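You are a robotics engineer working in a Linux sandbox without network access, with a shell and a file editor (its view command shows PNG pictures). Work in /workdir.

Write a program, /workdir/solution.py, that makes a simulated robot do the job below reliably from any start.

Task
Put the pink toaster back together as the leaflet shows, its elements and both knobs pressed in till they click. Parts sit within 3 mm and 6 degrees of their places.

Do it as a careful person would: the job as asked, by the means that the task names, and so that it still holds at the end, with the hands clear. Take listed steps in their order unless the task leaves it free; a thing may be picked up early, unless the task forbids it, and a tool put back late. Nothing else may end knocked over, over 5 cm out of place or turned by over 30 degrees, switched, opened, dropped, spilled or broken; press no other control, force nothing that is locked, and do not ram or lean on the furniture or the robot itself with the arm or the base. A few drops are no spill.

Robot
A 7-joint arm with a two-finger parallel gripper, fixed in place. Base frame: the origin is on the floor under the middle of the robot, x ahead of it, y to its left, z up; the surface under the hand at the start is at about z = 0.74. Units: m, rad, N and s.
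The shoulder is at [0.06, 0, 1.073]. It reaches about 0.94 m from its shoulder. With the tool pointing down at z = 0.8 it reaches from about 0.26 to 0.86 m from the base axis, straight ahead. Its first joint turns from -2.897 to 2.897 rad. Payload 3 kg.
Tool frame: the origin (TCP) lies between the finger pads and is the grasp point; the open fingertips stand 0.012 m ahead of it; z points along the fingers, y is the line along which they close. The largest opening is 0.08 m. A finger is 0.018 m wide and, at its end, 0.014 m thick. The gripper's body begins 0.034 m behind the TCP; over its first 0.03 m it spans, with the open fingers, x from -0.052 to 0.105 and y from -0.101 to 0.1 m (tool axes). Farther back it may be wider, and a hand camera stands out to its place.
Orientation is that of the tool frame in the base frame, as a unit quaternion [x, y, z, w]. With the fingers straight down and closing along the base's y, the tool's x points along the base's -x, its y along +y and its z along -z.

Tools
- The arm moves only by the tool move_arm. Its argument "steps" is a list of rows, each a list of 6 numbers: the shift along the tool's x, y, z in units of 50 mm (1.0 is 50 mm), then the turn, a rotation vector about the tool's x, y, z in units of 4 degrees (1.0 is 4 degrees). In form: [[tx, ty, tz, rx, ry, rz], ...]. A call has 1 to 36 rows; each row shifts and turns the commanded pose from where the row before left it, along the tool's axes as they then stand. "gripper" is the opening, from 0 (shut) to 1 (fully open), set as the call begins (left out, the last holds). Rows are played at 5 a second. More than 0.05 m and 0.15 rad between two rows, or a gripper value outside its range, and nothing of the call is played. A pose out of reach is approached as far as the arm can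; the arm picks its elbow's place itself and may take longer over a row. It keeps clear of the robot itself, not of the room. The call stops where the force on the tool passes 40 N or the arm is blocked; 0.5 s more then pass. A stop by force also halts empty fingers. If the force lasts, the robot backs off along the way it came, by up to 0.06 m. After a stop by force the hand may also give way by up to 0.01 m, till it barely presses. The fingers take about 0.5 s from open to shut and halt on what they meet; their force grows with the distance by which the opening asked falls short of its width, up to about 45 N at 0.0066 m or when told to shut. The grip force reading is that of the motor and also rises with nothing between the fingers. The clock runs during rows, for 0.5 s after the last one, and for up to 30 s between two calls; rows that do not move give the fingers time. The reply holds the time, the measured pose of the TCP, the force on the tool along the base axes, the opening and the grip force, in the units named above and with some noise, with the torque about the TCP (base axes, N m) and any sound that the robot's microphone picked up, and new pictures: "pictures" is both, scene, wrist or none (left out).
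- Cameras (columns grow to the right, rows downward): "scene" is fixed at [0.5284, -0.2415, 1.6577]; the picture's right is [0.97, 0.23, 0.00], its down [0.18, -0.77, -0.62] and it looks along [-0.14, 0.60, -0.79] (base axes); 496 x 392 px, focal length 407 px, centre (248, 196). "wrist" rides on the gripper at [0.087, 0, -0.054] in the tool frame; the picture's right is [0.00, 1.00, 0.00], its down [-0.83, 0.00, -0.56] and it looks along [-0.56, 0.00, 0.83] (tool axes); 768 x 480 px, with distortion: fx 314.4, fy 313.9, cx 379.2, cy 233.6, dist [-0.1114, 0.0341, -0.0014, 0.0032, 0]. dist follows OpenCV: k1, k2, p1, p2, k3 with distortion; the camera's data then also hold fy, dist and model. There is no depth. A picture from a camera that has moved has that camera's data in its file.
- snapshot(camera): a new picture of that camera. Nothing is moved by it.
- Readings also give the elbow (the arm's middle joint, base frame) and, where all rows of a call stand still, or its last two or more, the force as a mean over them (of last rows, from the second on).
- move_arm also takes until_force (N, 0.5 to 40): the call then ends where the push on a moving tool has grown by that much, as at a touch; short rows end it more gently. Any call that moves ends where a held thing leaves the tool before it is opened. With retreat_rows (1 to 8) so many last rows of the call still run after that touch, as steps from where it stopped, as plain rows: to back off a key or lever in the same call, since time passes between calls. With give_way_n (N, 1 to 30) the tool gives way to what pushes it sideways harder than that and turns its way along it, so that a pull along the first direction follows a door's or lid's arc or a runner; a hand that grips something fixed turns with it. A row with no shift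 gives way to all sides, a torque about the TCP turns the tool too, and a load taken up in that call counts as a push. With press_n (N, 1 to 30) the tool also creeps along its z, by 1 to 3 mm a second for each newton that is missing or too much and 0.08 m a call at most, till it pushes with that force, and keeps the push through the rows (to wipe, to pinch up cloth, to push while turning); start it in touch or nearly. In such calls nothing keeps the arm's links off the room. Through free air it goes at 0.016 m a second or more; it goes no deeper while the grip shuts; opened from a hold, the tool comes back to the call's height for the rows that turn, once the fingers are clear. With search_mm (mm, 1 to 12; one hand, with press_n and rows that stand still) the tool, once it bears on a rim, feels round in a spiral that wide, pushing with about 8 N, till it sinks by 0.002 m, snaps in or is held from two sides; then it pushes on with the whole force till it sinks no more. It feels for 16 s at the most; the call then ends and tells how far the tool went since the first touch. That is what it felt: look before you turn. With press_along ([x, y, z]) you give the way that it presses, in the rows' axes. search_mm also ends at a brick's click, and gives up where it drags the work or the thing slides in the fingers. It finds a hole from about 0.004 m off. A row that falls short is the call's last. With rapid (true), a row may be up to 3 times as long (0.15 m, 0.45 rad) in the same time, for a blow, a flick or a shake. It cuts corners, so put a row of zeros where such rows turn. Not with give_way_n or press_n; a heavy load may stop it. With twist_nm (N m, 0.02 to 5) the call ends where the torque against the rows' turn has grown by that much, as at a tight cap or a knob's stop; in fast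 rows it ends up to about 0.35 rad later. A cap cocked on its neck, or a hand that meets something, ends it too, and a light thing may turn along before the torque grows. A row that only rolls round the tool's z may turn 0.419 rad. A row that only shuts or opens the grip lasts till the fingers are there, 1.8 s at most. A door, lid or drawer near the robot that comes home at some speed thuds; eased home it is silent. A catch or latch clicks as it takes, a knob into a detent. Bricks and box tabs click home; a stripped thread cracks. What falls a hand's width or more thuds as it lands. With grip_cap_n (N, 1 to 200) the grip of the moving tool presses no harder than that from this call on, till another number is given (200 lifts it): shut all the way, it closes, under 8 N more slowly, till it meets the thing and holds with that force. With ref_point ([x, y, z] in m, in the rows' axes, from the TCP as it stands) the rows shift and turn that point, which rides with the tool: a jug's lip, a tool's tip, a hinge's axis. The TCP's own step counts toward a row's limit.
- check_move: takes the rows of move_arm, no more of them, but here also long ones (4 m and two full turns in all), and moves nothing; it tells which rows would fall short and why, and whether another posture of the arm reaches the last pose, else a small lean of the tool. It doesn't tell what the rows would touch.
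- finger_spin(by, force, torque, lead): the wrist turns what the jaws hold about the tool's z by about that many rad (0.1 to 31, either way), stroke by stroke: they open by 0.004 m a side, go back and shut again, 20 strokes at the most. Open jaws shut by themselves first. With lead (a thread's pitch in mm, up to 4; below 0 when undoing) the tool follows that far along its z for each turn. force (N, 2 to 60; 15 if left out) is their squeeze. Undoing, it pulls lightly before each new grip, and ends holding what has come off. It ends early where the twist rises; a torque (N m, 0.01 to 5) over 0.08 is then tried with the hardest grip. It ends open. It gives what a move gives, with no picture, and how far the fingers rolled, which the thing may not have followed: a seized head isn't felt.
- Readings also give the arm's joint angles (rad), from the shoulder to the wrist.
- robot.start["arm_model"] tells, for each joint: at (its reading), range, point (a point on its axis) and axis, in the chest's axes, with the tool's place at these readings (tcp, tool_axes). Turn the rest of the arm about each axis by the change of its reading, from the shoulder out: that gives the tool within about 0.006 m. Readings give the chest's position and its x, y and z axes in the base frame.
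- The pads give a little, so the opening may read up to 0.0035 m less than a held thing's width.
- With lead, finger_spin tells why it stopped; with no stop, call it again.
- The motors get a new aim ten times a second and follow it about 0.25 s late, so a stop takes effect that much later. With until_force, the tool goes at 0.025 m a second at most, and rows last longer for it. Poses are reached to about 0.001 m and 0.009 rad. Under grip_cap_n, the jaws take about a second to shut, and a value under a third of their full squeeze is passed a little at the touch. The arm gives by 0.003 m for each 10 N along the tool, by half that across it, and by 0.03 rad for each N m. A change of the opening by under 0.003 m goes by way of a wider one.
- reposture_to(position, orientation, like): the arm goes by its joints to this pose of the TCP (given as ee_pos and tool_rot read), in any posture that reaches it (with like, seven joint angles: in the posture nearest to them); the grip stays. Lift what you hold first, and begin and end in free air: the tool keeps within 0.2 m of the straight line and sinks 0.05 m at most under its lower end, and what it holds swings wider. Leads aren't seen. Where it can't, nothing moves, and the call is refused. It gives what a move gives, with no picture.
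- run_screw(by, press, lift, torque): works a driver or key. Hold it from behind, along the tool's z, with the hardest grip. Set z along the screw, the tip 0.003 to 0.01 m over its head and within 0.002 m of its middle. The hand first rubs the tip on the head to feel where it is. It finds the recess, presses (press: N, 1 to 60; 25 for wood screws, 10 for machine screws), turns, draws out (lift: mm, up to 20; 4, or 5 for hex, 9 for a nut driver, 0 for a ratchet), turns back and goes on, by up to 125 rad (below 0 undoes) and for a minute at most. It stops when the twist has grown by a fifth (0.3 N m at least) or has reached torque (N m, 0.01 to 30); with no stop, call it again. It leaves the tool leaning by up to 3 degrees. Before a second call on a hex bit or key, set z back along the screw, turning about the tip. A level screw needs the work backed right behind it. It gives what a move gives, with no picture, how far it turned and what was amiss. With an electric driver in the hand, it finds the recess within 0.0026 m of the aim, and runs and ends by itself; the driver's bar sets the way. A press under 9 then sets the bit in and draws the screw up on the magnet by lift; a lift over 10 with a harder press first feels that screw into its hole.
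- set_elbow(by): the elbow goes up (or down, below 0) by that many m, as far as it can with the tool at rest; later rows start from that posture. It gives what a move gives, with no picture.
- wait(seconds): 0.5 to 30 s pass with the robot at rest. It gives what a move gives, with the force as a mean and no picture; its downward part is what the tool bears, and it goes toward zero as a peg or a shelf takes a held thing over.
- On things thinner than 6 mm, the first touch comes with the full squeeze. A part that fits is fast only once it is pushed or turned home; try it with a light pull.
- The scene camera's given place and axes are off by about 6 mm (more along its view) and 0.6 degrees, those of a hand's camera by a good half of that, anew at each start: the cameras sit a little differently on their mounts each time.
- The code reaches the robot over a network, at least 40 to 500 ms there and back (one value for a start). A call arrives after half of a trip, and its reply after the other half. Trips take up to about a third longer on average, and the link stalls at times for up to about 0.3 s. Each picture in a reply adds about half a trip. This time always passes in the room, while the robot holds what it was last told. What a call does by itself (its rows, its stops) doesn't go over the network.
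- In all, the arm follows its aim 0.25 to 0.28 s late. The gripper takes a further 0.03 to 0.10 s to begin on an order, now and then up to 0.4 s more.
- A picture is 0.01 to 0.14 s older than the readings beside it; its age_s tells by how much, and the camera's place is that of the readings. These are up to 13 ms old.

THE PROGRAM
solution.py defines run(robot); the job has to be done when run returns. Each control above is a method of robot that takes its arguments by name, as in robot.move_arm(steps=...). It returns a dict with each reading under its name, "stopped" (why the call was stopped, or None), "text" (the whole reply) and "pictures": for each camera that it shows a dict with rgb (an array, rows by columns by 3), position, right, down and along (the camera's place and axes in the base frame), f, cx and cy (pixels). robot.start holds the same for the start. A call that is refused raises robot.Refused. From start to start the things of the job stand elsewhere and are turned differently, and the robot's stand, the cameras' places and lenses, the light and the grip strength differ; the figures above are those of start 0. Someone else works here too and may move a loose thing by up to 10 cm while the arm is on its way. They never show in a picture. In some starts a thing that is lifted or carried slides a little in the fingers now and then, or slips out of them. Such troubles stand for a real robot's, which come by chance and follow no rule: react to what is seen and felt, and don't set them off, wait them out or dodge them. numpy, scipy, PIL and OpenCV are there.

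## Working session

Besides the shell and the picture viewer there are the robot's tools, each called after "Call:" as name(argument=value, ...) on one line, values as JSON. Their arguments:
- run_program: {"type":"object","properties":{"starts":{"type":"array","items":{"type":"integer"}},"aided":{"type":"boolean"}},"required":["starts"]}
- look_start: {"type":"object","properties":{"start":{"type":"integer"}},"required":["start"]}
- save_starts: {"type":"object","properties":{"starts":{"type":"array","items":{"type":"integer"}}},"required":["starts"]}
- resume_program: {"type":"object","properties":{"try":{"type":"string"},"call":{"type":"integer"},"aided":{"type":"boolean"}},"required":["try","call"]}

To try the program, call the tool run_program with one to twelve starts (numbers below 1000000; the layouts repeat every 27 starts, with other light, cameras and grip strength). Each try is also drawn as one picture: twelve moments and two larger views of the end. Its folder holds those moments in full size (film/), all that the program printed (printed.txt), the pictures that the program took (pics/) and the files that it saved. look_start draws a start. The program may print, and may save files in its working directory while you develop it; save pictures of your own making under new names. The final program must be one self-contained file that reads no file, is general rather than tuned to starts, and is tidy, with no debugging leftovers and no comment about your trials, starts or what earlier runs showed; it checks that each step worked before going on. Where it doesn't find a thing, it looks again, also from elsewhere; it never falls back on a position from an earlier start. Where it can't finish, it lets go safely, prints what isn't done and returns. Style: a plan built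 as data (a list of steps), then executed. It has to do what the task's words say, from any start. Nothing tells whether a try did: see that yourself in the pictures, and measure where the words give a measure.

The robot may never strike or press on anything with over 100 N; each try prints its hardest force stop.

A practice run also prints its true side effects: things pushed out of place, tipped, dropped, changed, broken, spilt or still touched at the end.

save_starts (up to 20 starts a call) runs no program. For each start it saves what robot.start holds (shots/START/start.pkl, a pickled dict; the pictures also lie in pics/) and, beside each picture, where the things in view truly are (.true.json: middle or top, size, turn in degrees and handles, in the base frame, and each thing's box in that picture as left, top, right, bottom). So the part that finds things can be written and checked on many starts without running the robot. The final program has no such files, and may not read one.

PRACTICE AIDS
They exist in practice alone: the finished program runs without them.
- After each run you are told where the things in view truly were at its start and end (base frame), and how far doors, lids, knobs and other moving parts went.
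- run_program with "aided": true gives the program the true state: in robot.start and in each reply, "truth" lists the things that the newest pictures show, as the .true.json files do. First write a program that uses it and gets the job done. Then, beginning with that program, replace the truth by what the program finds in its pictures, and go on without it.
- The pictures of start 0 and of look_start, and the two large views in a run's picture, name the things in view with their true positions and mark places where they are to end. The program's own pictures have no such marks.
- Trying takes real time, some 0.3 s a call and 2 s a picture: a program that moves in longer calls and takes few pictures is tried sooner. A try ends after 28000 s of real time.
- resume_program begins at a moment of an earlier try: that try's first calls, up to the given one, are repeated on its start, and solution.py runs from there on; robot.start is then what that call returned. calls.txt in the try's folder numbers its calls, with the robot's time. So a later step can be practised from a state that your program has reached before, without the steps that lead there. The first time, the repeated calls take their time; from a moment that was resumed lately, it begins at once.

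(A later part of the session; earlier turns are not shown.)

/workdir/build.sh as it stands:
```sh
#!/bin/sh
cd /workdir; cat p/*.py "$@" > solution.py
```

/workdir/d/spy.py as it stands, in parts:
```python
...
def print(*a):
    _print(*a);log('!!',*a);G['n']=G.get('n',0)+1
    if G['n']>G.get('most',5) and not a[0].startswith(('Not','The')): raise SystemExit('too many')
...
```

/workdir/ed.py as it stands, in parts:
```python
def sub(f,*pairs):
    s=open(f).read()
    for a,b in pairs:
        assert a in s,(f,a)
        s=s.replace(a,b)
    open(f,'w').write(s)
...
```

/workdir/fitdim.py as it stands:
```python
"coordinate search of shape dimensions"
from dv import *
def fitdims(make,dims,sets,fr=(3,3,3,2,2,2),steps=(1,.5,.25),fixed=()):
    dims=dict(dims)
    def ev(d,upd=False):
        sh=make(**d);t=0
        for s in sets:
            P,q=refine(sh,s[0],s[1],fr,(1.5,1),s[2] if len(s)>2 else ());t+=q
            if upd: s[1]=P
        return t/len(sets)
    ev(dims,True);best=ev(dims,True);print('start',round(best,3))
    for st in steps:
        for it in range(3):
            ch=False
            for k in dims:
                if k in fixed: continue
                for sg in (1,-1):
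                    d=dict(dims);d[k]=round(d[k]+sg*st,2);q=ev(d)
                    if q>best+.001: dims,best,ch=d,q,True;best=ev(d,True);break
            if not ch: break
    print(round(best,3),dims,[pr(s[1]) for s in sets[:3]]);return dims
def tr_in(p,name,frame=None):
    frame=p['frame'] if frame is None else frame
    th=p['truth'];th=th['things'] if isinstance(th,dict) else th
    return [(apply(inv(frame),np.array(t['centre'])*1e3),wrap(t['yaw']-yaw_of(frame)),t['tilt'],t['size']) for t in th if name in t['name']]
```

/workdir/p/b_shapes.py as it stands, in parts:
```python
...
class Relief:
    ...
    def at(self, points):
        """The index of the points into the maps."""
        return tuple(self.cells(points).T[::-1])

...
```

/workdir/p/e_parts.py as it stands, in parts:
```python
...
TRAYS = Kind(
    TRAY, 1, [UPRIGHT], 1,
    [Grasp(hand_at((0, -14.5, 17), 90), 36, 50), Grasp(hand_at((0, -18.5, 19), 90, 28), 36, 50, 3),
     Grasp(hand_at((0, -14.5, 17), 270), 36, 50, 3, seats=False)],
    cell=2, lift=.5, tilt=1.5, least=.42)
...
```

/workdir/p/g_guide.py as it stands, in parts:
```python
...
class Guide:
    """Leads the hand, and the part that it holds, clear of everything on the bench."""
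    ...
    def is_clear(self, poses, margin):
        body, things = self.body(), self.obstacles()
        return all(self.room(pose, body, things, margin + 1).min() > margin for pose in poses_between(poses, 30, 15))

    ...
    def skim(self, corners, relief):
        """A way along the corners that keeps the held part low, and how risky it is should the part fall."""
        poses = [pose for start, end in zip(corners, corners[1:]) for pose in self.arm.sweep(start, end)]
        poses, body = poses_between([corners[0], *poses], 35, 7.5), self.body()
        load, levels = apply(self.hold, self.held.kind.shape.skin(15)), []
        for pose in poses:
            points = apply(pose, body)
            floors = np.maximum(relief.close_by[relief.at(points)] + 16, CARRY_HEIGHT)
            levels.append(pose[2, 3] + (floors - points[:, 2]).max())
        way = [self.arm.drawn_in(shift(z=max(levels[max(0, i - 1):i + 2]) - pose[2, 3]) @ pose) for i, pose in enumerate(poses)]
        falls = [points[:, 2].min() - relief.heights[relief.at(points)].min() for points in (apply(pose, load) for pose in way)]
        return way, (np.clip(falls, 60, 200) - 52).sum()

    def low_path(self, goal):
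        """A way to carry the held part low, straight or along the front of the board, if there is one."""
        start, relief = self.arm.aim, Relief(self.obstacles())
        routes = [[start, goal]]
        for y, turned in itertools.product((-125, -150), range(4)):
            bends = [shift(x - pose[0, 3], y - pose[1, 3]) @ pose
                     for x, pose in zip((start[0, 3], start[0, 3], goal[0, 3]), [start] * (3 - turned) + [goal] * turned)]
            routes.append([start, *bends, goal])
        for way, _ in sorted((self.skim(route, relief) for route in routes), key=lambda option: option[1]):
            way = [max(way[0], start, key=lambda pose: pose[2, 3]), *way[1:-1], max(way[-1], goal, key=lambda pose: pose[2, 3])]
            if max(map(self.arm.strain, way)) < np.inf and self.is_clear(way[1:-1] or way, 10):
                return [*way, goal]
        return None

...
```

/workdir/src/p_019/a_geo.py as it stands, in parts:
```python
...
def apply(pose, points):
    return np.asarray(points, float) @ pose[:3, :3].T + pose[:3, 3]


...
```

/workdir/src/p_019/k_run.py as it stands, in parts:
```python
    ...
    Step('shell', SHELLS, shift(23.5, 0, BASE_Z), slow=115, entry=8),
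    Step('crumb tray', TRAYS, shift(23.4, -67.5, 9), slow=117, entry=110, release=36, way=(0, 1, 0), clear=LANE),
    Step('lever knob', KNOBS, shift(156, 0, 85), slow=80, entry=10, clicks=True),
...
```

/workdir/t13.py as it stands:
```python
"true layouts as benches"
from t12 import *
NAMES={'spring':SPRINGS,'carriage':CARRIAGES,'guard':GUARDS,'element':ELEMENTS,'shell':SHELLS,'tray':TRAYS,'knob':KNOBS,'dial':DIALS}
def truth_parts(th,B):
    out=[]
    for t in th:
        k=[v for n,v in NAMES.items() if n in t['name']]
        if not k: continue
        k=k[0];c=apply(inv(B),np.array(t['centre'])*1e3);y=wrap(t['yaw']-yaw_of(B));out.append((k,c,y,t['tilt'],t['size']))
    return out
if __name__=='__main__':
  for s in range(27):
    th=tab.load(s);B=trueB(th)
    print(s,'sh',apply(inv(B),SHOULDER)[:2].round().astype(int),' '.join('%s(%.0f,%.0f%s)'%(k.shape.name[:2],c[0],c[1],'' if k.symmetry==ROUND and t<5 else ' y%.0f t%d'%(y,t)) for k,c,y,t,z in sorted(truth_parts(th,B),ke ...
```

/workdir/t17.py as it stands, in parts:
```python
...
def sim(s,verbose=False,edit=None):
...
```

```bash
cd /workdir && cat t12.py t17.py lg.sh ed.py
```

```text
from fitdim import *
import types
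def fake(p):
    arm=Arm.__new__(Arm);arm.frame=p['frame'];arm.shoulder=apply(inv(arm.frame),SHOULDER);arm.aim=inv(arm.frame)@p['hand'];arm.reaches=lambda *a:True
    arm.lens=inv(p['hand'])@camera_pose(p)
    b=Bench();K={k.shape.name:k for k in KINDS};b.parts=[Part(K[n],P,f) for n,P,f in p['parts']];g=Guide(arm,b);return arm,b,g,Planner(g)
if __name__=='__main__':
  for s in (29,47):
    P=[p for p in pics(s) if p['step']=='middle element'];arm,b,g,pl=fake(P[0])
    print([pr(e.pose) for e in b.loose(ELEMENTS)])
    V=[view(p) for p in P[:2]];e=min(b.loose(ELEMENTS),key=lambda p:norm(p.middle));t=time.time();Q,q=b.fit(ELEMENTS,V,e.pose,e);print(pr(Q),q,time.time()-t,[pr(v.pose) for v in V]);e.pose=Q
    th=g.obstacles(e)
    for H in (Q@ELEMENTS.grasps[0].pose,PLAN[5].seat@turn('z',180)@ELEMENTS.grasps[0].pose):
        print([(t[0].name,round(r,1)) for t,r in zip(th,g.room(H,hand_skin(20),th,12)) if r<12],arm.strain(H))
"offline planning test on the true layouts: t17.py [layouts]"
from t13 import *
from scipy.optimize import least_squares
M=pickle.load(open('shots/0/start.pkl','rb'))['arm_model'];Q0=np.array(M['at']);RG=np.array(M['range']);PT=np.array(M['point'])*1e3;AX=np.array(M['axis'])
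T0=shift(*np.array(M['tcp'])*1e3);T0[:3,:3]=np.array(M['tool_axes']).T
def fk(q):
    T=shift(z=1073)
    for a,p,d in zip(AX,PT,q-Q0): T=T@shift(*p)@twist(np.r_[0,0,0,unit(a)*d])@shift(*-p)
    return T@T0
def ik(T):
    q=Q0.copy();q[0]=np.arctan2(T[1,3],T[0,3]-60);q[1]=.7;q[3]=1.4;q[5]=.9
    q[6]=np.clip(np.radians(wrap(np.degrees(q[0]-np.arctan2(-T[0,1],T[1,1]))+45)-45),-3.6,2.0)
    for it in range(60):
        F=shift(z=1073);J=[]
        for a,p,d in zip(AX,PT,q-Q0):
            J.append((F[:3,:3]@a,apply(F,p)));R=cv2.Rodrigues(a*d)[0];F=F@np.r_[np.c_[R,p-R@p],[[0,0,0,1]]]
        F=F@T0;e=np.r_[T[:3,3]-F[:3,3],200*cv2.Rodrigues(T[:3,:3]@F[:3,:3].T)[0].ravel()]
        if norm(e)<1: return True,q
        A=np.array([j[0] for j in J]);J=np.c_[np.cross(A,F[:3,3]-np.array([j[1] for j in J])),200*A].T
        for _ in range(2):
            dq=J.T@np.linalg.solve(J@J.T+100*np.eye(6),e);J=J*~(((q+dq>RG[:,1])&(q>=RG[:,1]))|((q+dq<RG[:,0])&(q<=RG[:,0])))
        q=(q+dq*min(1,.4/abs(dq).max())).clip(*RG.T)
    return False,q
EXTRA={1:[(SPRINGS,(-279,107))],6:[(SPRINGS,(-320,100))],14:[(SPRINGS,(-284,88))],19:[(SPRINGS,(-160,-20)),(KNOBS,(-293,99))]}
Y1=[y for p in pics(55)[6:] for c,y,t,z in tr_in(p,'spring') if t>60][0]
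def pose_of(k,c,y,t,z):
    if k is CARRIAGES: return shift(*c[:2],8)@turn('z',y)@shift(38)
    if k is TRAYS: return shift(*c[:2],0)@turn('z',y)@shift(0,-45.25)
    if t>60: return shift(*c[:2],0 if BOARD.distance(c[None]*(1,1,0))[0]<1 else -12)@turn('z',y)@k.rests[-1]
    return shift(*c)@turn('z',y)@shift(*-k.shape.middle)
def hl(a,P): return '%s h%.0f l%.0f'%(P[:3,3].round().astype(int),a.heading(P),np.degrees(np.arctan2(-P[2,0],-P[2,2])))
def sim(s,verbose=False,edit=None):
    th=tab.load(s);B=trueB(th);st=pickle.load(open(f'shots/{s}/start.pkl','rb'))
    f=Fitter(types.SimpleNamespace(start=st,Refused=KeyError));a=f.arm;a.work_in(B);a.aim=hand_at((0,0,250),90)
    a.reaches=lambda *P:ik(B@P[-1])[0];f.guide.reaches=lambda P:a.reaches(P)
    f.bench.parts=[Part(p[0],pose_of(*p)) for p in truth_parts(th,B)]
    for k,c in EXTRA.get(s,[]):
        if f.bench.missing(k): f.bench.parts.append(Part(k,shift(*c,-12*(c[1]>80))@(turn('z',Y1)@k.rests[1] if s==1 else np.eye(4))))
    for k,P in ((SHELLS,shift(-312,6)),(TRAYS,shift(-288,-132)@turn('z',90))):
        if f.bench.missing(k): f.bench.parts.append(Part(k,P))
    if edit: edit(f)
    out=[];f.scout.locate=lambda p:p;f.scout.seek=lambda *a:None;f.recover=lambda:1/0
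    def take(t): f.t=t
    def route(t,H):
        g=f.guide;a.aim=shift(z=20)@t.pick;g.held,g.hold=t.part,inv(t.grasp.pose);a.reply=dict(a.reply,gripper_width=t.grasp.width/1e3);t0=time.time();w=g.low_path(H)
        if 'R' in os.environ: print('  ',t.part.kind.shape.name,'%.1fs'%(time.time()-t0),w and len(rows_between([a.aim,*w],40,7.5)),w and ' '.join('%.0f,%.0f,%.0f'%(*P[:2,3],apply(P@g.hold,t.part.kind.shape.skin(15))[:,2].min()) for P in w[::max(1,len(w)//9)]))
        if not w: out.append('HIGH '+t.part.kind.shape.name)
        g.held=None
    def down(P): t=f.t;out.append('PARK %s %s>%s'%(t.part.kind.shape.name,hl(a,t.pick),hl(a,t.goal@t.grasp.pose)));route(t,shift(z=25)@t.goal@t.grasp.pose);t.part.pose=P;return 0
    def ins(step,t):
        H=t.goal@t.grasp.pose;c=f.planner.cost(t.pick,t.grasp.opening,f.guide.obstacles(t.part)),f.planner.cost(H,t.grasp.width+8,f.guide.obstacles(t.part))
        if verbose or max(c)>9: out.append('%s %s>%s c%.0f,%.0f'%(step.label,hl(a,t.pick),hl(a,H),*c))
        route(t,step.back(step.slow-step.release)@H);t.part.pose=step.back(-step.release)@t.goal
    f.take,f.lower,f.insert,f.is_seated=take,down,ins,lambda *a:True;f.let_go=lambda *a:None;f.bench.shows=lambda *a:True;a.look=lambda:None
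    t0=time.time()
    for step in PLAN:
        try:
            for i in range(6):
                if f.work_toward(step): break
            else: out.append('LOOP '+step.label);break
        except Setback as e: out.append('FAIL %s: %s'%(step.label,e));break
    print(s,'%.0fs'%(time.time()-t0),' | '.join(out),flush=True)
if __name__=='__main__':
    for s in sys.argv[1:]: sim(int(s),'V' in os.environ)
#!/bin/sh
# lg.sh START FROM_STEP [N]
d=$(ls -d runs/*_start$1 | tail -1)
sed -n "/== STEP $2/,\$p" $d/log.txt | grep -v -e 'travel<view' -e 'PIC [0-9]* \(inspect\|is_seated\|cover\)' -e 'FIT inspect' | cut -c1-${W:-190} | head -${3:-200}
def sub(f,*pairs):
    s=open(f).read()
    for a,b in pairs:
        assert a in s,(f,a)
        s=s.replace(a,b)
    open(f,'w').write(s)
def cut(f,a,b,new):
    s=open(f).read();i=s.index(a);j=s.index(b,i) if b else len(s);open(f,'w').write(s[:i]+new+s[j:])
```

```bash
cd /workdir && ./build.sh && (OMP_NUM_THREADS=1 python t17.py 0 1 2 3 4 5 6 7 8 9 10 11 12 13 > o_0.txt 2>&1 &) ; cd /workdir && OMP_NUM_THREADS=1 timeout 560 python t17.py 14 15 16 17 18 19 20 21 22 23 24 25 26 > o_9.txt 2>&1; cat o_0.txt o_9.txt | cut -c1-330
```

```text
0 31s PARK shell [-312    6  127] h180 l0>[  80 -155  127] h180 l0 | PARK dial [ -58 -187   19] h162 l-25>[-140 -175   19] h165 l-25 | PARK knob [-181  105    6] h116 l-0>[-240   15   18] h300 l-0
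1 64s PARK knob [ -23 -185   19] h164 l-25>[-140 -165   19] h180 l-25 | PARK shell [-302    6  127] h180 l20>[  50 -155  127] h180 l20 | PARK spring [-279  101    6] h268 l-30>[-237   33   19] h150 l15 | PARK spring [-244   28   18] h240 l-53>[-223   45   23] h75 l37 | PARK dial [-126   97    4] h96 l0>[-240   25   16] h165 l0 |
2 7s 
3 17s PARK shell [-280    6  127] h180 l34>[-344   17  127] h120 l34 | PARK dial [  12 -176   19] h181 l-25>[-240    5   19] h300 l-25
4 26s PARK guard [507 -73  17] h60 l20>[ 105 -175   29] h180 l20 | PARK guard [  35 -175   29] h180 l-45>[  60 -159  107] h270 l45 | PARK guard [  96 -175   82] h180 l45>[  40 -165   74] h180 l-45
5 24s PARK shell [-282    6  127] h180 l20>[ 110 -155  127] h180 l20
6 19s PARK shell [-302    6  127] h180 l20>[  30 -155  127] h180 l20
7 15s PARK knob [-9 99  4] h276 l0>[-140 -175   16] h180 l0 | PARK dial [ -41 -193   19] h170 l-25>[-260   15   19] h210 l-25
8 31s PARK guard [500 -62  17] h76 l0>[ -15 -155   29] h180 l0 | PARK guard [ -60 -155   29] h180 l-45>[ -48 -161   82] h300 l45 | PARK guard [  -9 -157   82] h210 l45>[ -57 -175   74] h210 l-45 | PARK knob [  75 -174   19] h179 l-25>[ 180 -175   19] h150 l-25
9 12s PARK knob [ -52 -201   19] h165 l-25>[-220  -15   19] h270 l-25
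10 14s PARK knob [  46 -202   19] h147 l-25>[ 160 -175   19] h135 l-25
11 12s PARK dial [ 105 -192   19] h168 l-25>[ 180 -175   19] h135 l-25
14 30s PARK knob [  38 -192   16] h152 l0>[-140 -175   16] h165 l0 | PARK shell [-302    6  127] h180 l20>[  50 -155  127] h180 l20 | PARK spring [-284   84   16] h270 l-45>[-262   51   28] h240 l-45
15 8s PARK dial [   4 -190   19] h172 l-25>[-140 -175   19] h180 l-25
16 10s PARK knob [ -13 -177   16] h161 l0>[-140 -175   16] h180 l0
17 29s PARK shell [-312    6  127] h180 l0>[  80 -155  127] h180 l0
18 15s PARK guard [506 -39  17] h121 l-45>[ 140 -159   82] h270 l45 | PARK guard [ 176 -175   82] h180 l45>[  80 -165   74] h180 l-45
19 10s PARK dial [ -46 -178   19] h167 l-25>[-140 -175   19] h180 l-25
20 26s PARK guard [503 -59  17] h43 l0>[  45 -175   29] h180 l0 | PARK guard [ -25 -175   29] h180 l-45>[  20 -159  107] h270 l45 | PARK guard [  56 -175   82] h180 l45>[ -20 -165   74] h180 l-45
21 25s PARK shell [-282    6  127] h180 l20>[  30 -155  127] h180 l20
22 30s PARK guard [ 499 -127   17] h238 l0>[  -5 -175   29] h180 l0 | PARK guard [   0 -175   29] h180 l-45>[  -8 -161   82] h300 l45 | PARK guard [  31 -157   82] h210 l45>[  20 -165   74] h180 l-45
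23 31s PARK shell [-302    6  127] h180 l20>[-350    5  127] h180 l20 | PARK knob [  81 -187   19] h176 l-25>[ 180 -175   19] h150 l-25
24 8s 
25 32s PARK shell [-302    6  127] h180 l20>[  90 -155  127] h180 l20
26 42s PARK shell [-302    6  127] h180 l20>[ 110 -155  127] h180 l20 | PARK guard [ 494 -120   17] h76 l0>[-275   25   29] h180 l0 | PARK guard [-255   25   29] h0 l-45>[-324   35  107] h180 l45 | PARK guard [-340   -1   82] h270 l-45>[-260   15   74] h180 l45 | PARK knob [ -36 -201   19] h165 l-25>[-260   25   19] h270 l-25
```

```bash
cd /workdir && sleep 30; grep -c . o_0.txt; grep -o 'HIGH [a-z]*\|FAIL.*\|LOOP.*' o_0.txt o_9.txt; tail -2 o_0.txt | cut -c1-300; R=1 OMP_NUM_THREADS=1 python t17.py 2 21 | cut -c1-220
```

```text
14
12 28s PARK guard [ 500 -129   17] h80 l0>[ 120 -175   29] h0 l0 | PARK guard [ 100 -175   29] h180 l-45>[  92 -161   82] h300 l45 | PARK guard [ 131 -157   82] h30 l-45>[ 100 -165   74] h0 l45 | PARK knob [ -35 -173   19] h185 l-25>[-240   -5   19] h195 l-25
13 21s PARK guard [511  13  11] h79 l34>[ 115 -167   57] h120 l-56 | PARK guard [  89 -193   82] h30 l45>[ 100 -165   74] h180 l-45 | PARK dial [ -19 -201   19] h169 l-25>[-260   25   19] h270 l-25
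   spring 0.1s 14 -157,-13,61 -131,-10,61 -105,-6,57 -79,-3,57 -53,1,68 -27,4,80 -1,8,80 25,11,80 51,15,132 77,18,132 103,22,133 103,22,133
   spring 0.1s 10 -30,-182,45 -11,-159,45 8,-136,70 26,-113,70 45,-90,70 64,-67,116 83,-44,132 102,-21,133 102,-21,133
   carriage 0.1s 18 353,-170,45 353,-150,45 353,-150,45 322,-150,45 290,-150,45 259,-150,45 227,-150,45 196,-150,45 164,-150,45 133,-150,45 102,-150,54 102,-117,132 102,-84,132 102,-51,132 102,-18,133 102,-18,133
   guard 0.2s 38 355,-12,45 355,-97,45 355,-125,45 355,-125,45 355,-125,45 355,-125,45 355,-125,45 253,-125,45 151,-125,45 50,-125,45 16,-62,103 16,33,103
   guard 0.2s 35 401,-12,45 401,-47,45 401,-81,45 401,-113,45 401,-141,45 369,-150,45 273,-150,45 176,-150,45 80,-150,45 16,-121,54 16,-33,122
   element 0.1s 27 190,-26,45 190,-92,45 190,-125,45 163,-125,45 135,-125,45 108,-125,45 84,-125,45 61,-125,45 37,-125,45 26,-94,54 26,-31,122 26,-0,122
   element 0.1s 30 233,-12,45 233,-69,45 233,-125,45 215,-125,45 178,-125,45 141,-125,45 107,-125,45 75,-125,45 43,-125,45 12,-125,45 12,-58,122 12,9,145 12,42,122
   element 0.1s 26 276,-12,45 276,-69,45 276,-125,45 254,-125,45 210,-125,45 166,-125,45 125,-125,45 87,-125,45 49,-125,45 12,-125,45 12,-70,122 12,-42,122
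   shell 0.2s 24 -302,6,45 -302,-60,45 -302,-125,45 -272,-125,45 -210,-125,46 -150,-125,54 -88,-125,54 -28,-125,54 34,-125,145 33,-62,145 33,0,145
   tray 0.1s 27 -274,-132,45 -249,-138,45 -225,-143,45 -200,-149,45 -175,-154,45 -150,-160,77 -125,-166,77 -101,-171,176 -76,-177,176 -51,-182,176 -26,-188,176 -1,-193,176 23,-199,176 23,-199,9
   knob 0.1s 15 -122,-194,127 -96,-177,151 -71,-159,159 -45,-142,159 -19,-124,159 7,-107,173 32,-89,176 58,-71,176 84,-54,176 109,-36,176 135,-19,176 161,-1,176 161,-1,165
   dial 0.2s 42 156,-128,70 138,-150,46 102,-150,45 65,-150,45 29,-150,45 -7,-150,45 -43,-150,46 -79,-150,46 -116,-150,46 -116,-22,164
2 8s 
   spring 0.1s 12 -128,-144,45 -102,-125,45 -77,-107,46 -51,-89,54 -26,-70,54 -0,-52,70 25,-34,70 51,-16,116 76,3,132 102,21,133 102,21,133
   shell 0.1s 13 -279,1,46 -254,-9,46 -225,-24,57 -197,-38,57 -169,-53,57 -140,-67,57 -112,-82,57 -83,-97,57 -55,-111,57 -27,-126,54 2,-140,54 30,-155,46 30,-155,25
   spring 0.1s 17 -168,50,46 -150,45,46 -132,41,46 -114,36,53 -96,32,72 -78,27,73 -60,22,73 -42,18,74 -24,13,72 -6,8,71 12,4,71 30,-1,86 48,-6,117 66,-10,132 84,-15,132 102,-20,133 102,-20,133
   carriage 0.1s 13 352,-170,45 325,-153,114 297,-136,114 269,-119,144 241,-102,144 213,-85,144 185,-68,144 157,-51,132 129,-34,132 102,-18,133 102,-18,133
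   guard 0.1s 17 355,-13,47 330,-9,114 306,-6,114 282,-3,115 258,0,115 234,4,115 209,7,114 185,10,132 161,13,132 137,17,132 112,20,132 88,23,132 64,26,132 40,30,132 16,33,132 16,33,95
   guard 0.1s 16 401,-13,45 369,-14,45 337,-16,115 305,-18,114 273,-19,114 241,-21,115 209,-23,114 181,-24,132 153,-26,132 126,-27,132 98,-29,132 71,-30,132 43,-32,132 16,-33,132 16,-33,95
   element 0.1s 18 190,-27,109 178,-25,109 166,-23,109 155,-21,116 143,-19,132 131,-17,132 120,-15,132 108,-13,132 94,-11,132 80,-9,132 67,-7,132 53,-4,122 39,-2,122 26,-0,122 26,-0,122
   element 0.1s 18 233,-12,45 215,-7,45 196,-3,109 178,2,109 159,6,109 141,11,132 122,15,132 107,19,132 91,23,132 75,27,132 59,30,132 43,34,132 28,38,122 12,42,122 12,42,122
   element 0.1s 17 276,-13,45 254,-15,45 232,-18,45 210,-20,109 188,-22,109 166,-25,117 144,-27,132 125,-29,132 106,-32,132 87,-34,132 68,-36,132 49,-38,130 31,-40,122 12,-42,122 12,-42,122
   shell 0.1s 14 -0,-155,45 -0,-148,46 -0,-140,46 -0,-132,54 0,-125,54 -0,-125,54 24,-125,145 24,-94,145 24,-62,145 24,-31,145 24,0,145 24,-0,145
   tray 0.1s 27 -274,-132,45 -249,-138,45 -225,-143,45 -200,-149,45 -175,-154,45 -150,-160,77 -125,-166,77 -101,-171,176 -76,-177,176 -51,-182,176 -26,-188,176 -1,-193,176 23,-199,176 23,-199,9
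   knob 0.1s 17 -133,-189,110 -107,-172,136 -80,-155,136 -53,-138,136 -26,-121,161 0,-104,173 27,-87,176 54,-70,176 81,-53,176 107,-35,176 134,-18,176 161,-1,176 161,-1,165
   dial 0.1s 10 -171,-105,45 -160,-88,46 -149,-72,46 -138,-56,82 -126,-39,176 -115,-23,176 -115,-23,160
21 24s PARK shell [-282    6  127] h180 l20>[  30 -155  127] h180 l20
```

```bash
cd /workdir && ls runs | tr '\n' ' '; echo; for d in runs/01[5-9]_*; do [ -f $d/log.txt ] && echo "$d steps=$(grep -c '== STEP' $d/log.txt) $(grep '^!!' $d/log.txt | cut -c4-70 | tr '\n' ';')"; done
```

```text
010_start20 011_start47 012_start122 012_start151 012_start181 012_start211 012_start225 012_start27 012_start55 012_start87 013_start29 013_start32 013_start41 013_start47 014_start29 014_start47 015_start29 015_start32 015_start41 015_start49 016_start270 016_start272 016_start277 016_start278 016_start284 016_start291 017_start299 017_start301 017_start306 017_start308 017_start321 017_start324 018_start352 018_start354 018_start357 018_start358 018_start359 018_start360 018_start363 018_start365 018_start366 018_start370 018_start373 018_start374 019_start352 019_start354 019_start357 019_start359 019_start360 019_start363 019_start365 019_start373 020_start379 020_start380 020_start381 020_start385 020_start387 020_start388 020_start389 020_start402 
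runs/015_start29 steps=10 crumb tray: the fingers met something beside the tray;
runs/015_start32 steps=1 back spring: there is no way to take the shell;
runs/015_start41 steps=2 front spring: the spring is not where it was;
runs/015_start49 steps=2 front spring: the spring is not where it was;
runs/016_start270 steps=5 front guard: the arm stopped: stopped in row 10: the arm was blocke;front guard: no guard is to be seen;front guard: the arm stopped: the pose is out of reach;front guard: the arm stopped: stopped in row 4: the arm was blocked;front guard: the arm stopped: stopped in row 7: the arm was blocked;front guard: the arm stopped: stopped in row 9: the arm was blocked;front guard: no guard is to be seen;front guard: no guard is to be seen;front guard: no guard is to be seen;front guard: no guard is to be seen;Not done: front guard, middle element, back element, front element,;
runs/016_start272 steps=8 carriage: the fingers met something beside the carriage;front element: the element is not where it was;front element: the fingers did not close on the element;front element: the element is not where it was;front element: the element has been moved;front element: the element is not where it was;front element: the fingers did not close on the element;front element: the fingers did not close on the element;front element: the fingers did not close on the element;front element: the element slipped out of the fingers;front element: the element is not where it was;Not done: front element, shell, crumb tray, lever knob, dial;
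runs/016_start277 steps=4 back guard: the fingers did not close on the guard;back guard: the fingers did not close on the guard;back guard: the fingers did not close on the guard;back guard: the guard slipped out of the fingers;back guard: there is no way to take the guard;back guard: there is no way to take the guard;back guard: there is no way to take the guard;back guard: there is no way to take the guard;back guard: there is no way to take the guard;Not done: back guard, front guard, middle element, back element, fr;
runs/016_start278 steps=11 front guard: the arm stopped: stopped in row 36: the arm was blocke;crumb tray: the tray is not where it was;lever knob: the arm stopped: the pose is out of reach;lever knob: the arm stopped: the pose is out of reach;lever knob: the arm stopped: the pose is out of reach;lever knob: the arm stopped: the pose is out of reach;lever knob: the arm stopped: the pose is out of reach;lever knob: the arm stopped: the pose is out of reach;lever knob: the arm stopped: the pose is out of reach;Not done: lever knob, dial;
runs/016_start284 steps=2 front spring: the spring is not where it was;front spring: the arm stopped: stopped in row 8: the arm was blocke;front spring: the arm stopped: stopped in row 20: the arm was block;front spring: the arm stopped: stopped in row 8: the arm was blocke;front spring: the arm stopped: stopped in row 19: the arm was block;front spring: the arm stopped: stopped in row 7: the arm was blocke;front spring: the arm stopped: stopped in row 6: the arm was blocke;front spring: no spring is to be seen;front spring: no spring is to be seen;front spring: the arm stopped: stopped in row 13: the arm was block;Not done: front spring, carriage, back guard, front guard, middle e;
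runs/016_start291 steps=9 front spring: the arm stopped: the pose is out of reach;front spring: the arm stopped: the pose is out of reach;front spring: the arm stopped: stopped in row 2: the force on the t;front spring: the arm stopped: the pose is out of reach;front spring: the arm stopped: the pose is out of reach;front spring: the shell has been moved;shell: the arm stopped: the pose is out of reach;shell: the arm stopped: the pose is out of reach;shell: the arm stopped: the pose is out of reach;shell: the arm stopped: the pose is out of reach;shell: the arm stopped: the pose is out of reach;shell: the arm stopped: the pose is out of reach;shell: the arm stopped: the pose is out of reach;shell: the arm stopped: the pose is out of reach;shell: the arm stopped: the pose is out of reach;shell: the arm stopped: the pose is out of reach;Not done: shell, crumb tray, lever knob, dial;
runs/017_start299 steps=12 The toaster is together.;
runs/017_start301 steps=12 front guard: the guard is not where it was;crumb tray: the tray is not where it was;The toaster is together.;
runs/017_start306 steps=9 shell: there is no way to take the shell;shell: there is no way to take the shell;shell: there is no way to take the shell;shell: there is no way to take the shell;Not done: shell, crumb tray, lever knob, dial;
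runs/017_start308 steps=12 The toaster is together.;
runs/017_start321 steps=12 front guard: the guard does not go in;crumb tray: the tray is not where it was;The toaster is together.;
runs/017_start324 steps=12 front spring: the shell slipped out of the fingers;front guard: the guard does not go in;crumb tray: the tray does not go in;dial: the dial is not where it was;The toaster is together.;
runs/018_start352 steps=2 front spring: there is no way to take the spring;front spring: there is no way to take the spring;front spring: there is no way to take the spring;front spring: there is no way to take the spring;Not done: front spring, carriage, back guard, front guard, middle e;
runs/018_start354 steps=0 
runs/018_start357 steps=2 
runs/018_start358 steps=0 
runs/018_start359 steps=5 front spring: the spring is not where it was;
runs/018_start360 steps=0 
runs/018_start363 steps=5 
runs/018_start365 steps=0 
runs/018_start366 steps=0 
runs/018_start370 steps=0 
runs/018_start373 steps=0 
runs/018_start374 steps=6 
runs/019_start352 steps=2 front spring: the spring does not go in;front spring: the spring does not go in;front spring: the spring does not go in;front spring: the spring does not go in;Not done: front spring, carriage, back guard, front guard, middle e;
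runs/019_start354 steps=6 middle element: the shell is not where it was;middle element: the element is not where it was;middle element: there is no way to take the element;middle element: the fingers met something beside the element;middle element: the fingers met something beside the element;middle element: there is no way to take the element;
runs/019_start357 steps=12 The toaster is together.;
runs/019_start359 steps=12 carriage: the fingers met something beside the carriage;crumb tray: the knob is not where it was;The toaster is together.;
runs/019_start360 steps=12 The toaster is together.;
runs/019_start363 steps=2 back spring: the spring has been moved;back spring: the spring slipped out of the fingers;front spring: no spring is to be seen;front spring: no spring is to be seen;front spring: no spring is to be seen;
runs/019_start365 steps=12 The toaster is together.;
runs/019_start373 steps=12 The toaster is together.;
```

```bash
cd /workdir && python - <<'E'
from ed import *
sub('p/k_run.py',("slow=117, entry=110","slow=140, entry=110"))
E
./build.sh && R=1 OMP_NUM_THREADS=1 python t17.py 2 | grep tray | cut -c1-220; ./build.sh d/spy.py; python -c "import solution"
```

```text
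   tray 0.1s 24 -274,-132,45 -249,-140,45 -225,-147,45 -200,-155,45 -175,-162,45 -150,-170,45 -125,-177,46 -101,-185,46 -76,-192,176 -51,-200,176 -26,-207,176 -1,-215,164 23,-222,46 23,-222,9
```

```bash
cd /workdir && python - <<'E'
from ed import *
sub('p/g_guide.py',("itertools.product((-125, -150), range(4))","itertools.product({-125, -150, min(-150, goal[1, 3])}, range(4))"))
E
./build.sh && R=1 OMP_NUM_THREADS=1 python t17.py 2 10| grep tray | cut -c1-220; ./build.sh d/spy.py; python -c "import solution"
```

```text
   tray 0.2s 24 -274,-132,45 -249,-140,45 -225,-147,45 -200,-155,45 -175,-162,45 -150,-170,45 -125,-177,46 -101,-185,46 -76,-192,176 -51,-200,176 -26,-207,176 -1,-215,164 23,-222,46 23,-222,9
   tray 0.2s 22 -274,-132,45 -249,-140,45 -225,-147,45 -200,-155,45 -175,-162,45 -150,-170,45 -125,-177,46 -104,-184,46 -83,-190,176 -62,-196,176 -40,-203,176 -19,-209,176 2,-216,46 23,-222,45 23,-222,9
```

```bash
cd /workdir && ./build.sh && cat > t30.py <<'E'
from t17 import *
_sk=Guide.skim
def sk(s,c,r):
    w,q=_sk(s,c,r)
    if s.held.kind is TRAYS: print([p[:2,3].round().tolist() for p in c],round(q),round(max(p[2,3] for p in w)),max(map(s.arm.strain,w)),s.is_clear(w[1:-1],10))
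    return w,q
Guide.skim=sk
sim(2)
E
OMP_NUM_THREADS=1 python t30.py | cut -c1-200
```

```text
[[-274.0, -132.0], [23.0, -222.0]] 756 193 1.0102084231059703 True
[[-274.0, -132.0], [-274.0, -150.0], [-274.0, -150.0], [23.0, -150.0], [23.0, -222.0]] 2300 193 1.0383548202952484 True
[[-274.0, -132.0], [-274.0, -150.0], [-274.0, -150.0], [23.0, -150.0], [23.0, -222.0]] 1342 193 0.2542182138340536 True
[[-274.0, -132.0], [-274.0, -150.0], [-274.0, -150.0], [23.0, -150.0], [23.0, -222.0]] 1392 193 0.31854529186853814 True
[[-274.0, -132.0], [-274.0, -150.0], [-274.0, -150.0], [23.0, -150.0], [23.0, -222.0]] 1400 193 0.3185452918685381 True
[[-274.0, -132.0], [-274.0, -125.0], [-274.0, -125.0], [23.0, -125.0], [23.0, -222.0]] 2450 193 1.0383548202952484 True
[[-274.0, -132.0], [-274.0, -125.0], [-274.0, -125.0], [23.0, -125.0], [23.0, -222.0]] 1446 193 0.2542182138340536 True
[[-274.0, -132.0], [-274.0, -125.0], [-274.0, -125.0], [23.0, -125.0], [23.0, -222.0]] 1392 193 0.313064669281513 True
[[-274.0, -132.0], [-274.0, -125.0], [-274.0, -125.0], [23.0, -125.0], [23.0, -222.0]] 1392 193 0.31306466928151305 True
[[-274.0, -132.0], [-274.0, -222.0], [-274.0, -222.0], [23.0, -222.0], [23.0, -222.0]] 3716 62 1.0383548202952502 True
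[[-274.0, -132.0], [-274.0, -222.0], [-274.0, -222.0], [23.0, -222.0], [23.0, -222.0]] 2384 62 1.0383548202952502 True
[[-274.0, -132.0], [-274.0, -222.0], [-274.0, -222.0], [23.0, -222.0], [23.0, -222.0]] 3568 62 1.0383548202952502 True
[[-274.0, -132.0], [-274.0, -222.0], [-274.0, -222.0], [23.0, -222.0], [23.0, -222.0]] 2020 62 1.0383548202952502 True
2 9s 
```

```bash
cd /workdir && python - <<'E'
from ed import *
sub('p/g_guide.py',("""        falls = [points[:, 2].min() - relief.heights[relief.at(points)].min() for points in (apply(pose, load) for pose in way)]
""","""        loads = (apply(pose, load) for pose in way)
        falls = [points[:, 2].min() - np.percentile(relief.heights[relief.at(points)], 25) for points in loads]
"""))
E
./build.sh && R=1 OMP_NUM_THREADS=1 python t17.py 2 10| cut -c1-220; ./build.sh d/spy.py; python -c "import solution"
```

```text
   spring 0.1s 14 -157,-13,61 -131,-10,61 -105,-6,57 -79,-3,57 -53,1,68 -27,4,80 -1,8,80 25,11,80 51,15,132 77,18,132 103,22,133 103,22,133
   spring 0.1s 10 -30,-182,45 -11,-159,45 8,-136,70 26,-113,70 45,-90,70 64,-67,116 83,-44,132 102,-21,133 102,-21,133
   carriage 0.1s 18 353,-170,45 353,-150,45 353,-150,45 322,-150,45 290,-150,45 259,-150,45 227,-150,45 196,-150,45 164,-150,45 133,-150,45 102,-150,46 102,-124,60 102,-97,132 102,-70,132 101,-44,132 102,-18,133 102,-18,
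   guard 0.3s 38 355,-12,45 355,-97,45 355,-125,45 355,-125,45 355,-125,45 355,-125,45 355,-125,45 253,-125,45 151,-125,45 50,-125,45 16,-62,103 16,33,103
   guard 0.2s 35 401,-12,45 401,-47,45 401,-81,45 401,-113,45 401,-141,45 369,-150,45 273,-150,45 176,-150,45 80,-150,45 16,-121,54 16,-33,122
   element 0.2s 27 190,-26,45 190,-92,45 190,-125,45 163,-125,45 135,-125,45 108,-125,45 84,-125,45 61,-125,45 37,-125,45 26,-94,54 26,-31,122 26,-0,122
   element 0.2s 30 233,-12,45 233,-81,45 233,-150,45 217,-150,45 186,-150,45 154,-150,45 122,-150,45 85,-150,45 49,-150,45 12,-150,45 12,-86,54 12,-22,145 12,42,145
   element 0.2s 26 276,-12,45 276,-69,45 276,-125,45 254,-125,45 210,-125,45 166,-125,45 125,-125,45 87,-125,45 49,-125,45 12,-125,45 12,-70,122 12,-42,122
   shell 0.2s 24 -302,6,45 -302,-60,45 -302,-125,45 -272,-125,45 -210,-125,46 -150,-125,54 -88,-125,54 -28,-125,54 34,-125,145 33,-62,145 33,0,145
   tray 0.2s 27 -274,-132,45 -274,-147,45 -274,-162,45 -274,-174,45 -274,-186,45 -274,-200,45 -274,-215,45 -274,-222,45 -208,-222,45 -142,-222,45 -76,-222,45 -10,-222,45 23,-222,45
   knob 0.1s 15 -122,-194,127 -96,-177,151 -71,-159,159 -45,-142,159 -19,-124,159 7,-107,173 32,-89,176 58,-71,176 84,-54,176 109,-36,176 135,-19,176 161,-1,176 161,-1,165
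   dial 0.2s 42 156,-128,70 138,-150,46 102,-150,45 65,-150,45 29,-150,45 -7,-150,45 -43,-150,46 -79,-150,46 -116,-150,46 -116,-22,164
2 8s 
   spring 0.1s 12 -121,-158,45 -96,-138,45 -72,-119,45 -47,-99,54 -22,-79,54 3,-59,70 27,-39,70 52,-19,116 77,1,132 102,21,133 102,21,133
   spring 0.1s 12 -166,-122,48 -137,-110,48 -107,-99,46 -77,-88,54 -47,-77,54 -18,-66,70 12,-55,70 42,-43,116 72,-32,132 102,-21,133 102,-21,133
   carriage 0.1s 18 353,-169,45 353,-150,45 353,-150,45 322,-150,45 290,-150,45 259,-150,45 227,-150,49 196,-150,49 164,-150,49 133,-150,49 102,-150,46 102,-124,60 102,-97,132 102,-71,132 102,-44,132 102,-18,133 102,-18,
   guard 0.3s 37 425,-12,45 425,-40,45 425,-68,45 425,-95,45 425,-117,45 391,-125,45 288,-125,45 186,-125,45 84,-125,45 16,-93,54 16,1,103
   guard 0.3s 33 479,-33,45 479,-63,45 479,-92,45 479,-127,45 479,-150,45 380,-150,45 280,-150,45 181,-150,45 82,-150,45 16,-121,54 16,-33,122
   element 0.2s 27 190,-27,45 190,-88,45 190,-150,45 178,-150,45 155,-150,45 131,-150,45 108,-150,45 84,-150,45 61,-150,45 37,-150,45 26,-120,45 26,-60,122 26,0,122
   element 0.2s 30 233,-12,45 233,-81,45 233,-150,45 215,-150,45 178,-150,45 141,-150,45 107,-150,45 75,-150,45 43,-150,45 12,-150,45 12,-86,54 12,-22,145 12,42,145
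   element 0.2s 28 276,-12,45 276,-68,45 276,-125,45 254,-125,45 210,-125,45 166,-125,45 125,-125,45 87,-125,45 49,-125,45 12,-125,45 12,-70,122 12,-42,122
   shell 0.2s 24 -302,6,45 -302,-60,45 -302,-125,45 -272,-125,45 -211,-125,46 -150,-125,54 -89,-125,54 -28,-125,54 34,-125,145 34,-62,145 34,0,145
   knob 0.2s 8 46,-202,78 74,-195,95 103,-189,95 131,-182,95 160,-175,45 160,-175,25
   tray 0.4s 27 -274,-132,45 -274,-147,45 -274,-162,45 -274,-174,45 -274,-186,45 -274,-200,45 -274,-215,45 -274,-222,45 -208,-222,45 -142,-222,45 -76,-222,45 -10,-222,45 23,-222,45
   knob 0.2s 25 164,-171,124 164,-167,123 164,-163,107 164,-159,45 164,-154,45 164,-150,45 161,-150,45 161,-91,82 161,-31,164 161,-1,165
   dial 0.2s 51 -90,-201,46 -90,-195,90 -90,-189,105 -90,-184,114 -90,-178,85 -90,-172,45 -90,-167,45 -90,-161,45 -90,-156,46 -90,-150,120 -116,-86,164
10 15s PARK knob [  46 -202   19] h147 l-25>[ 160 -175   19] h135 l-25
```

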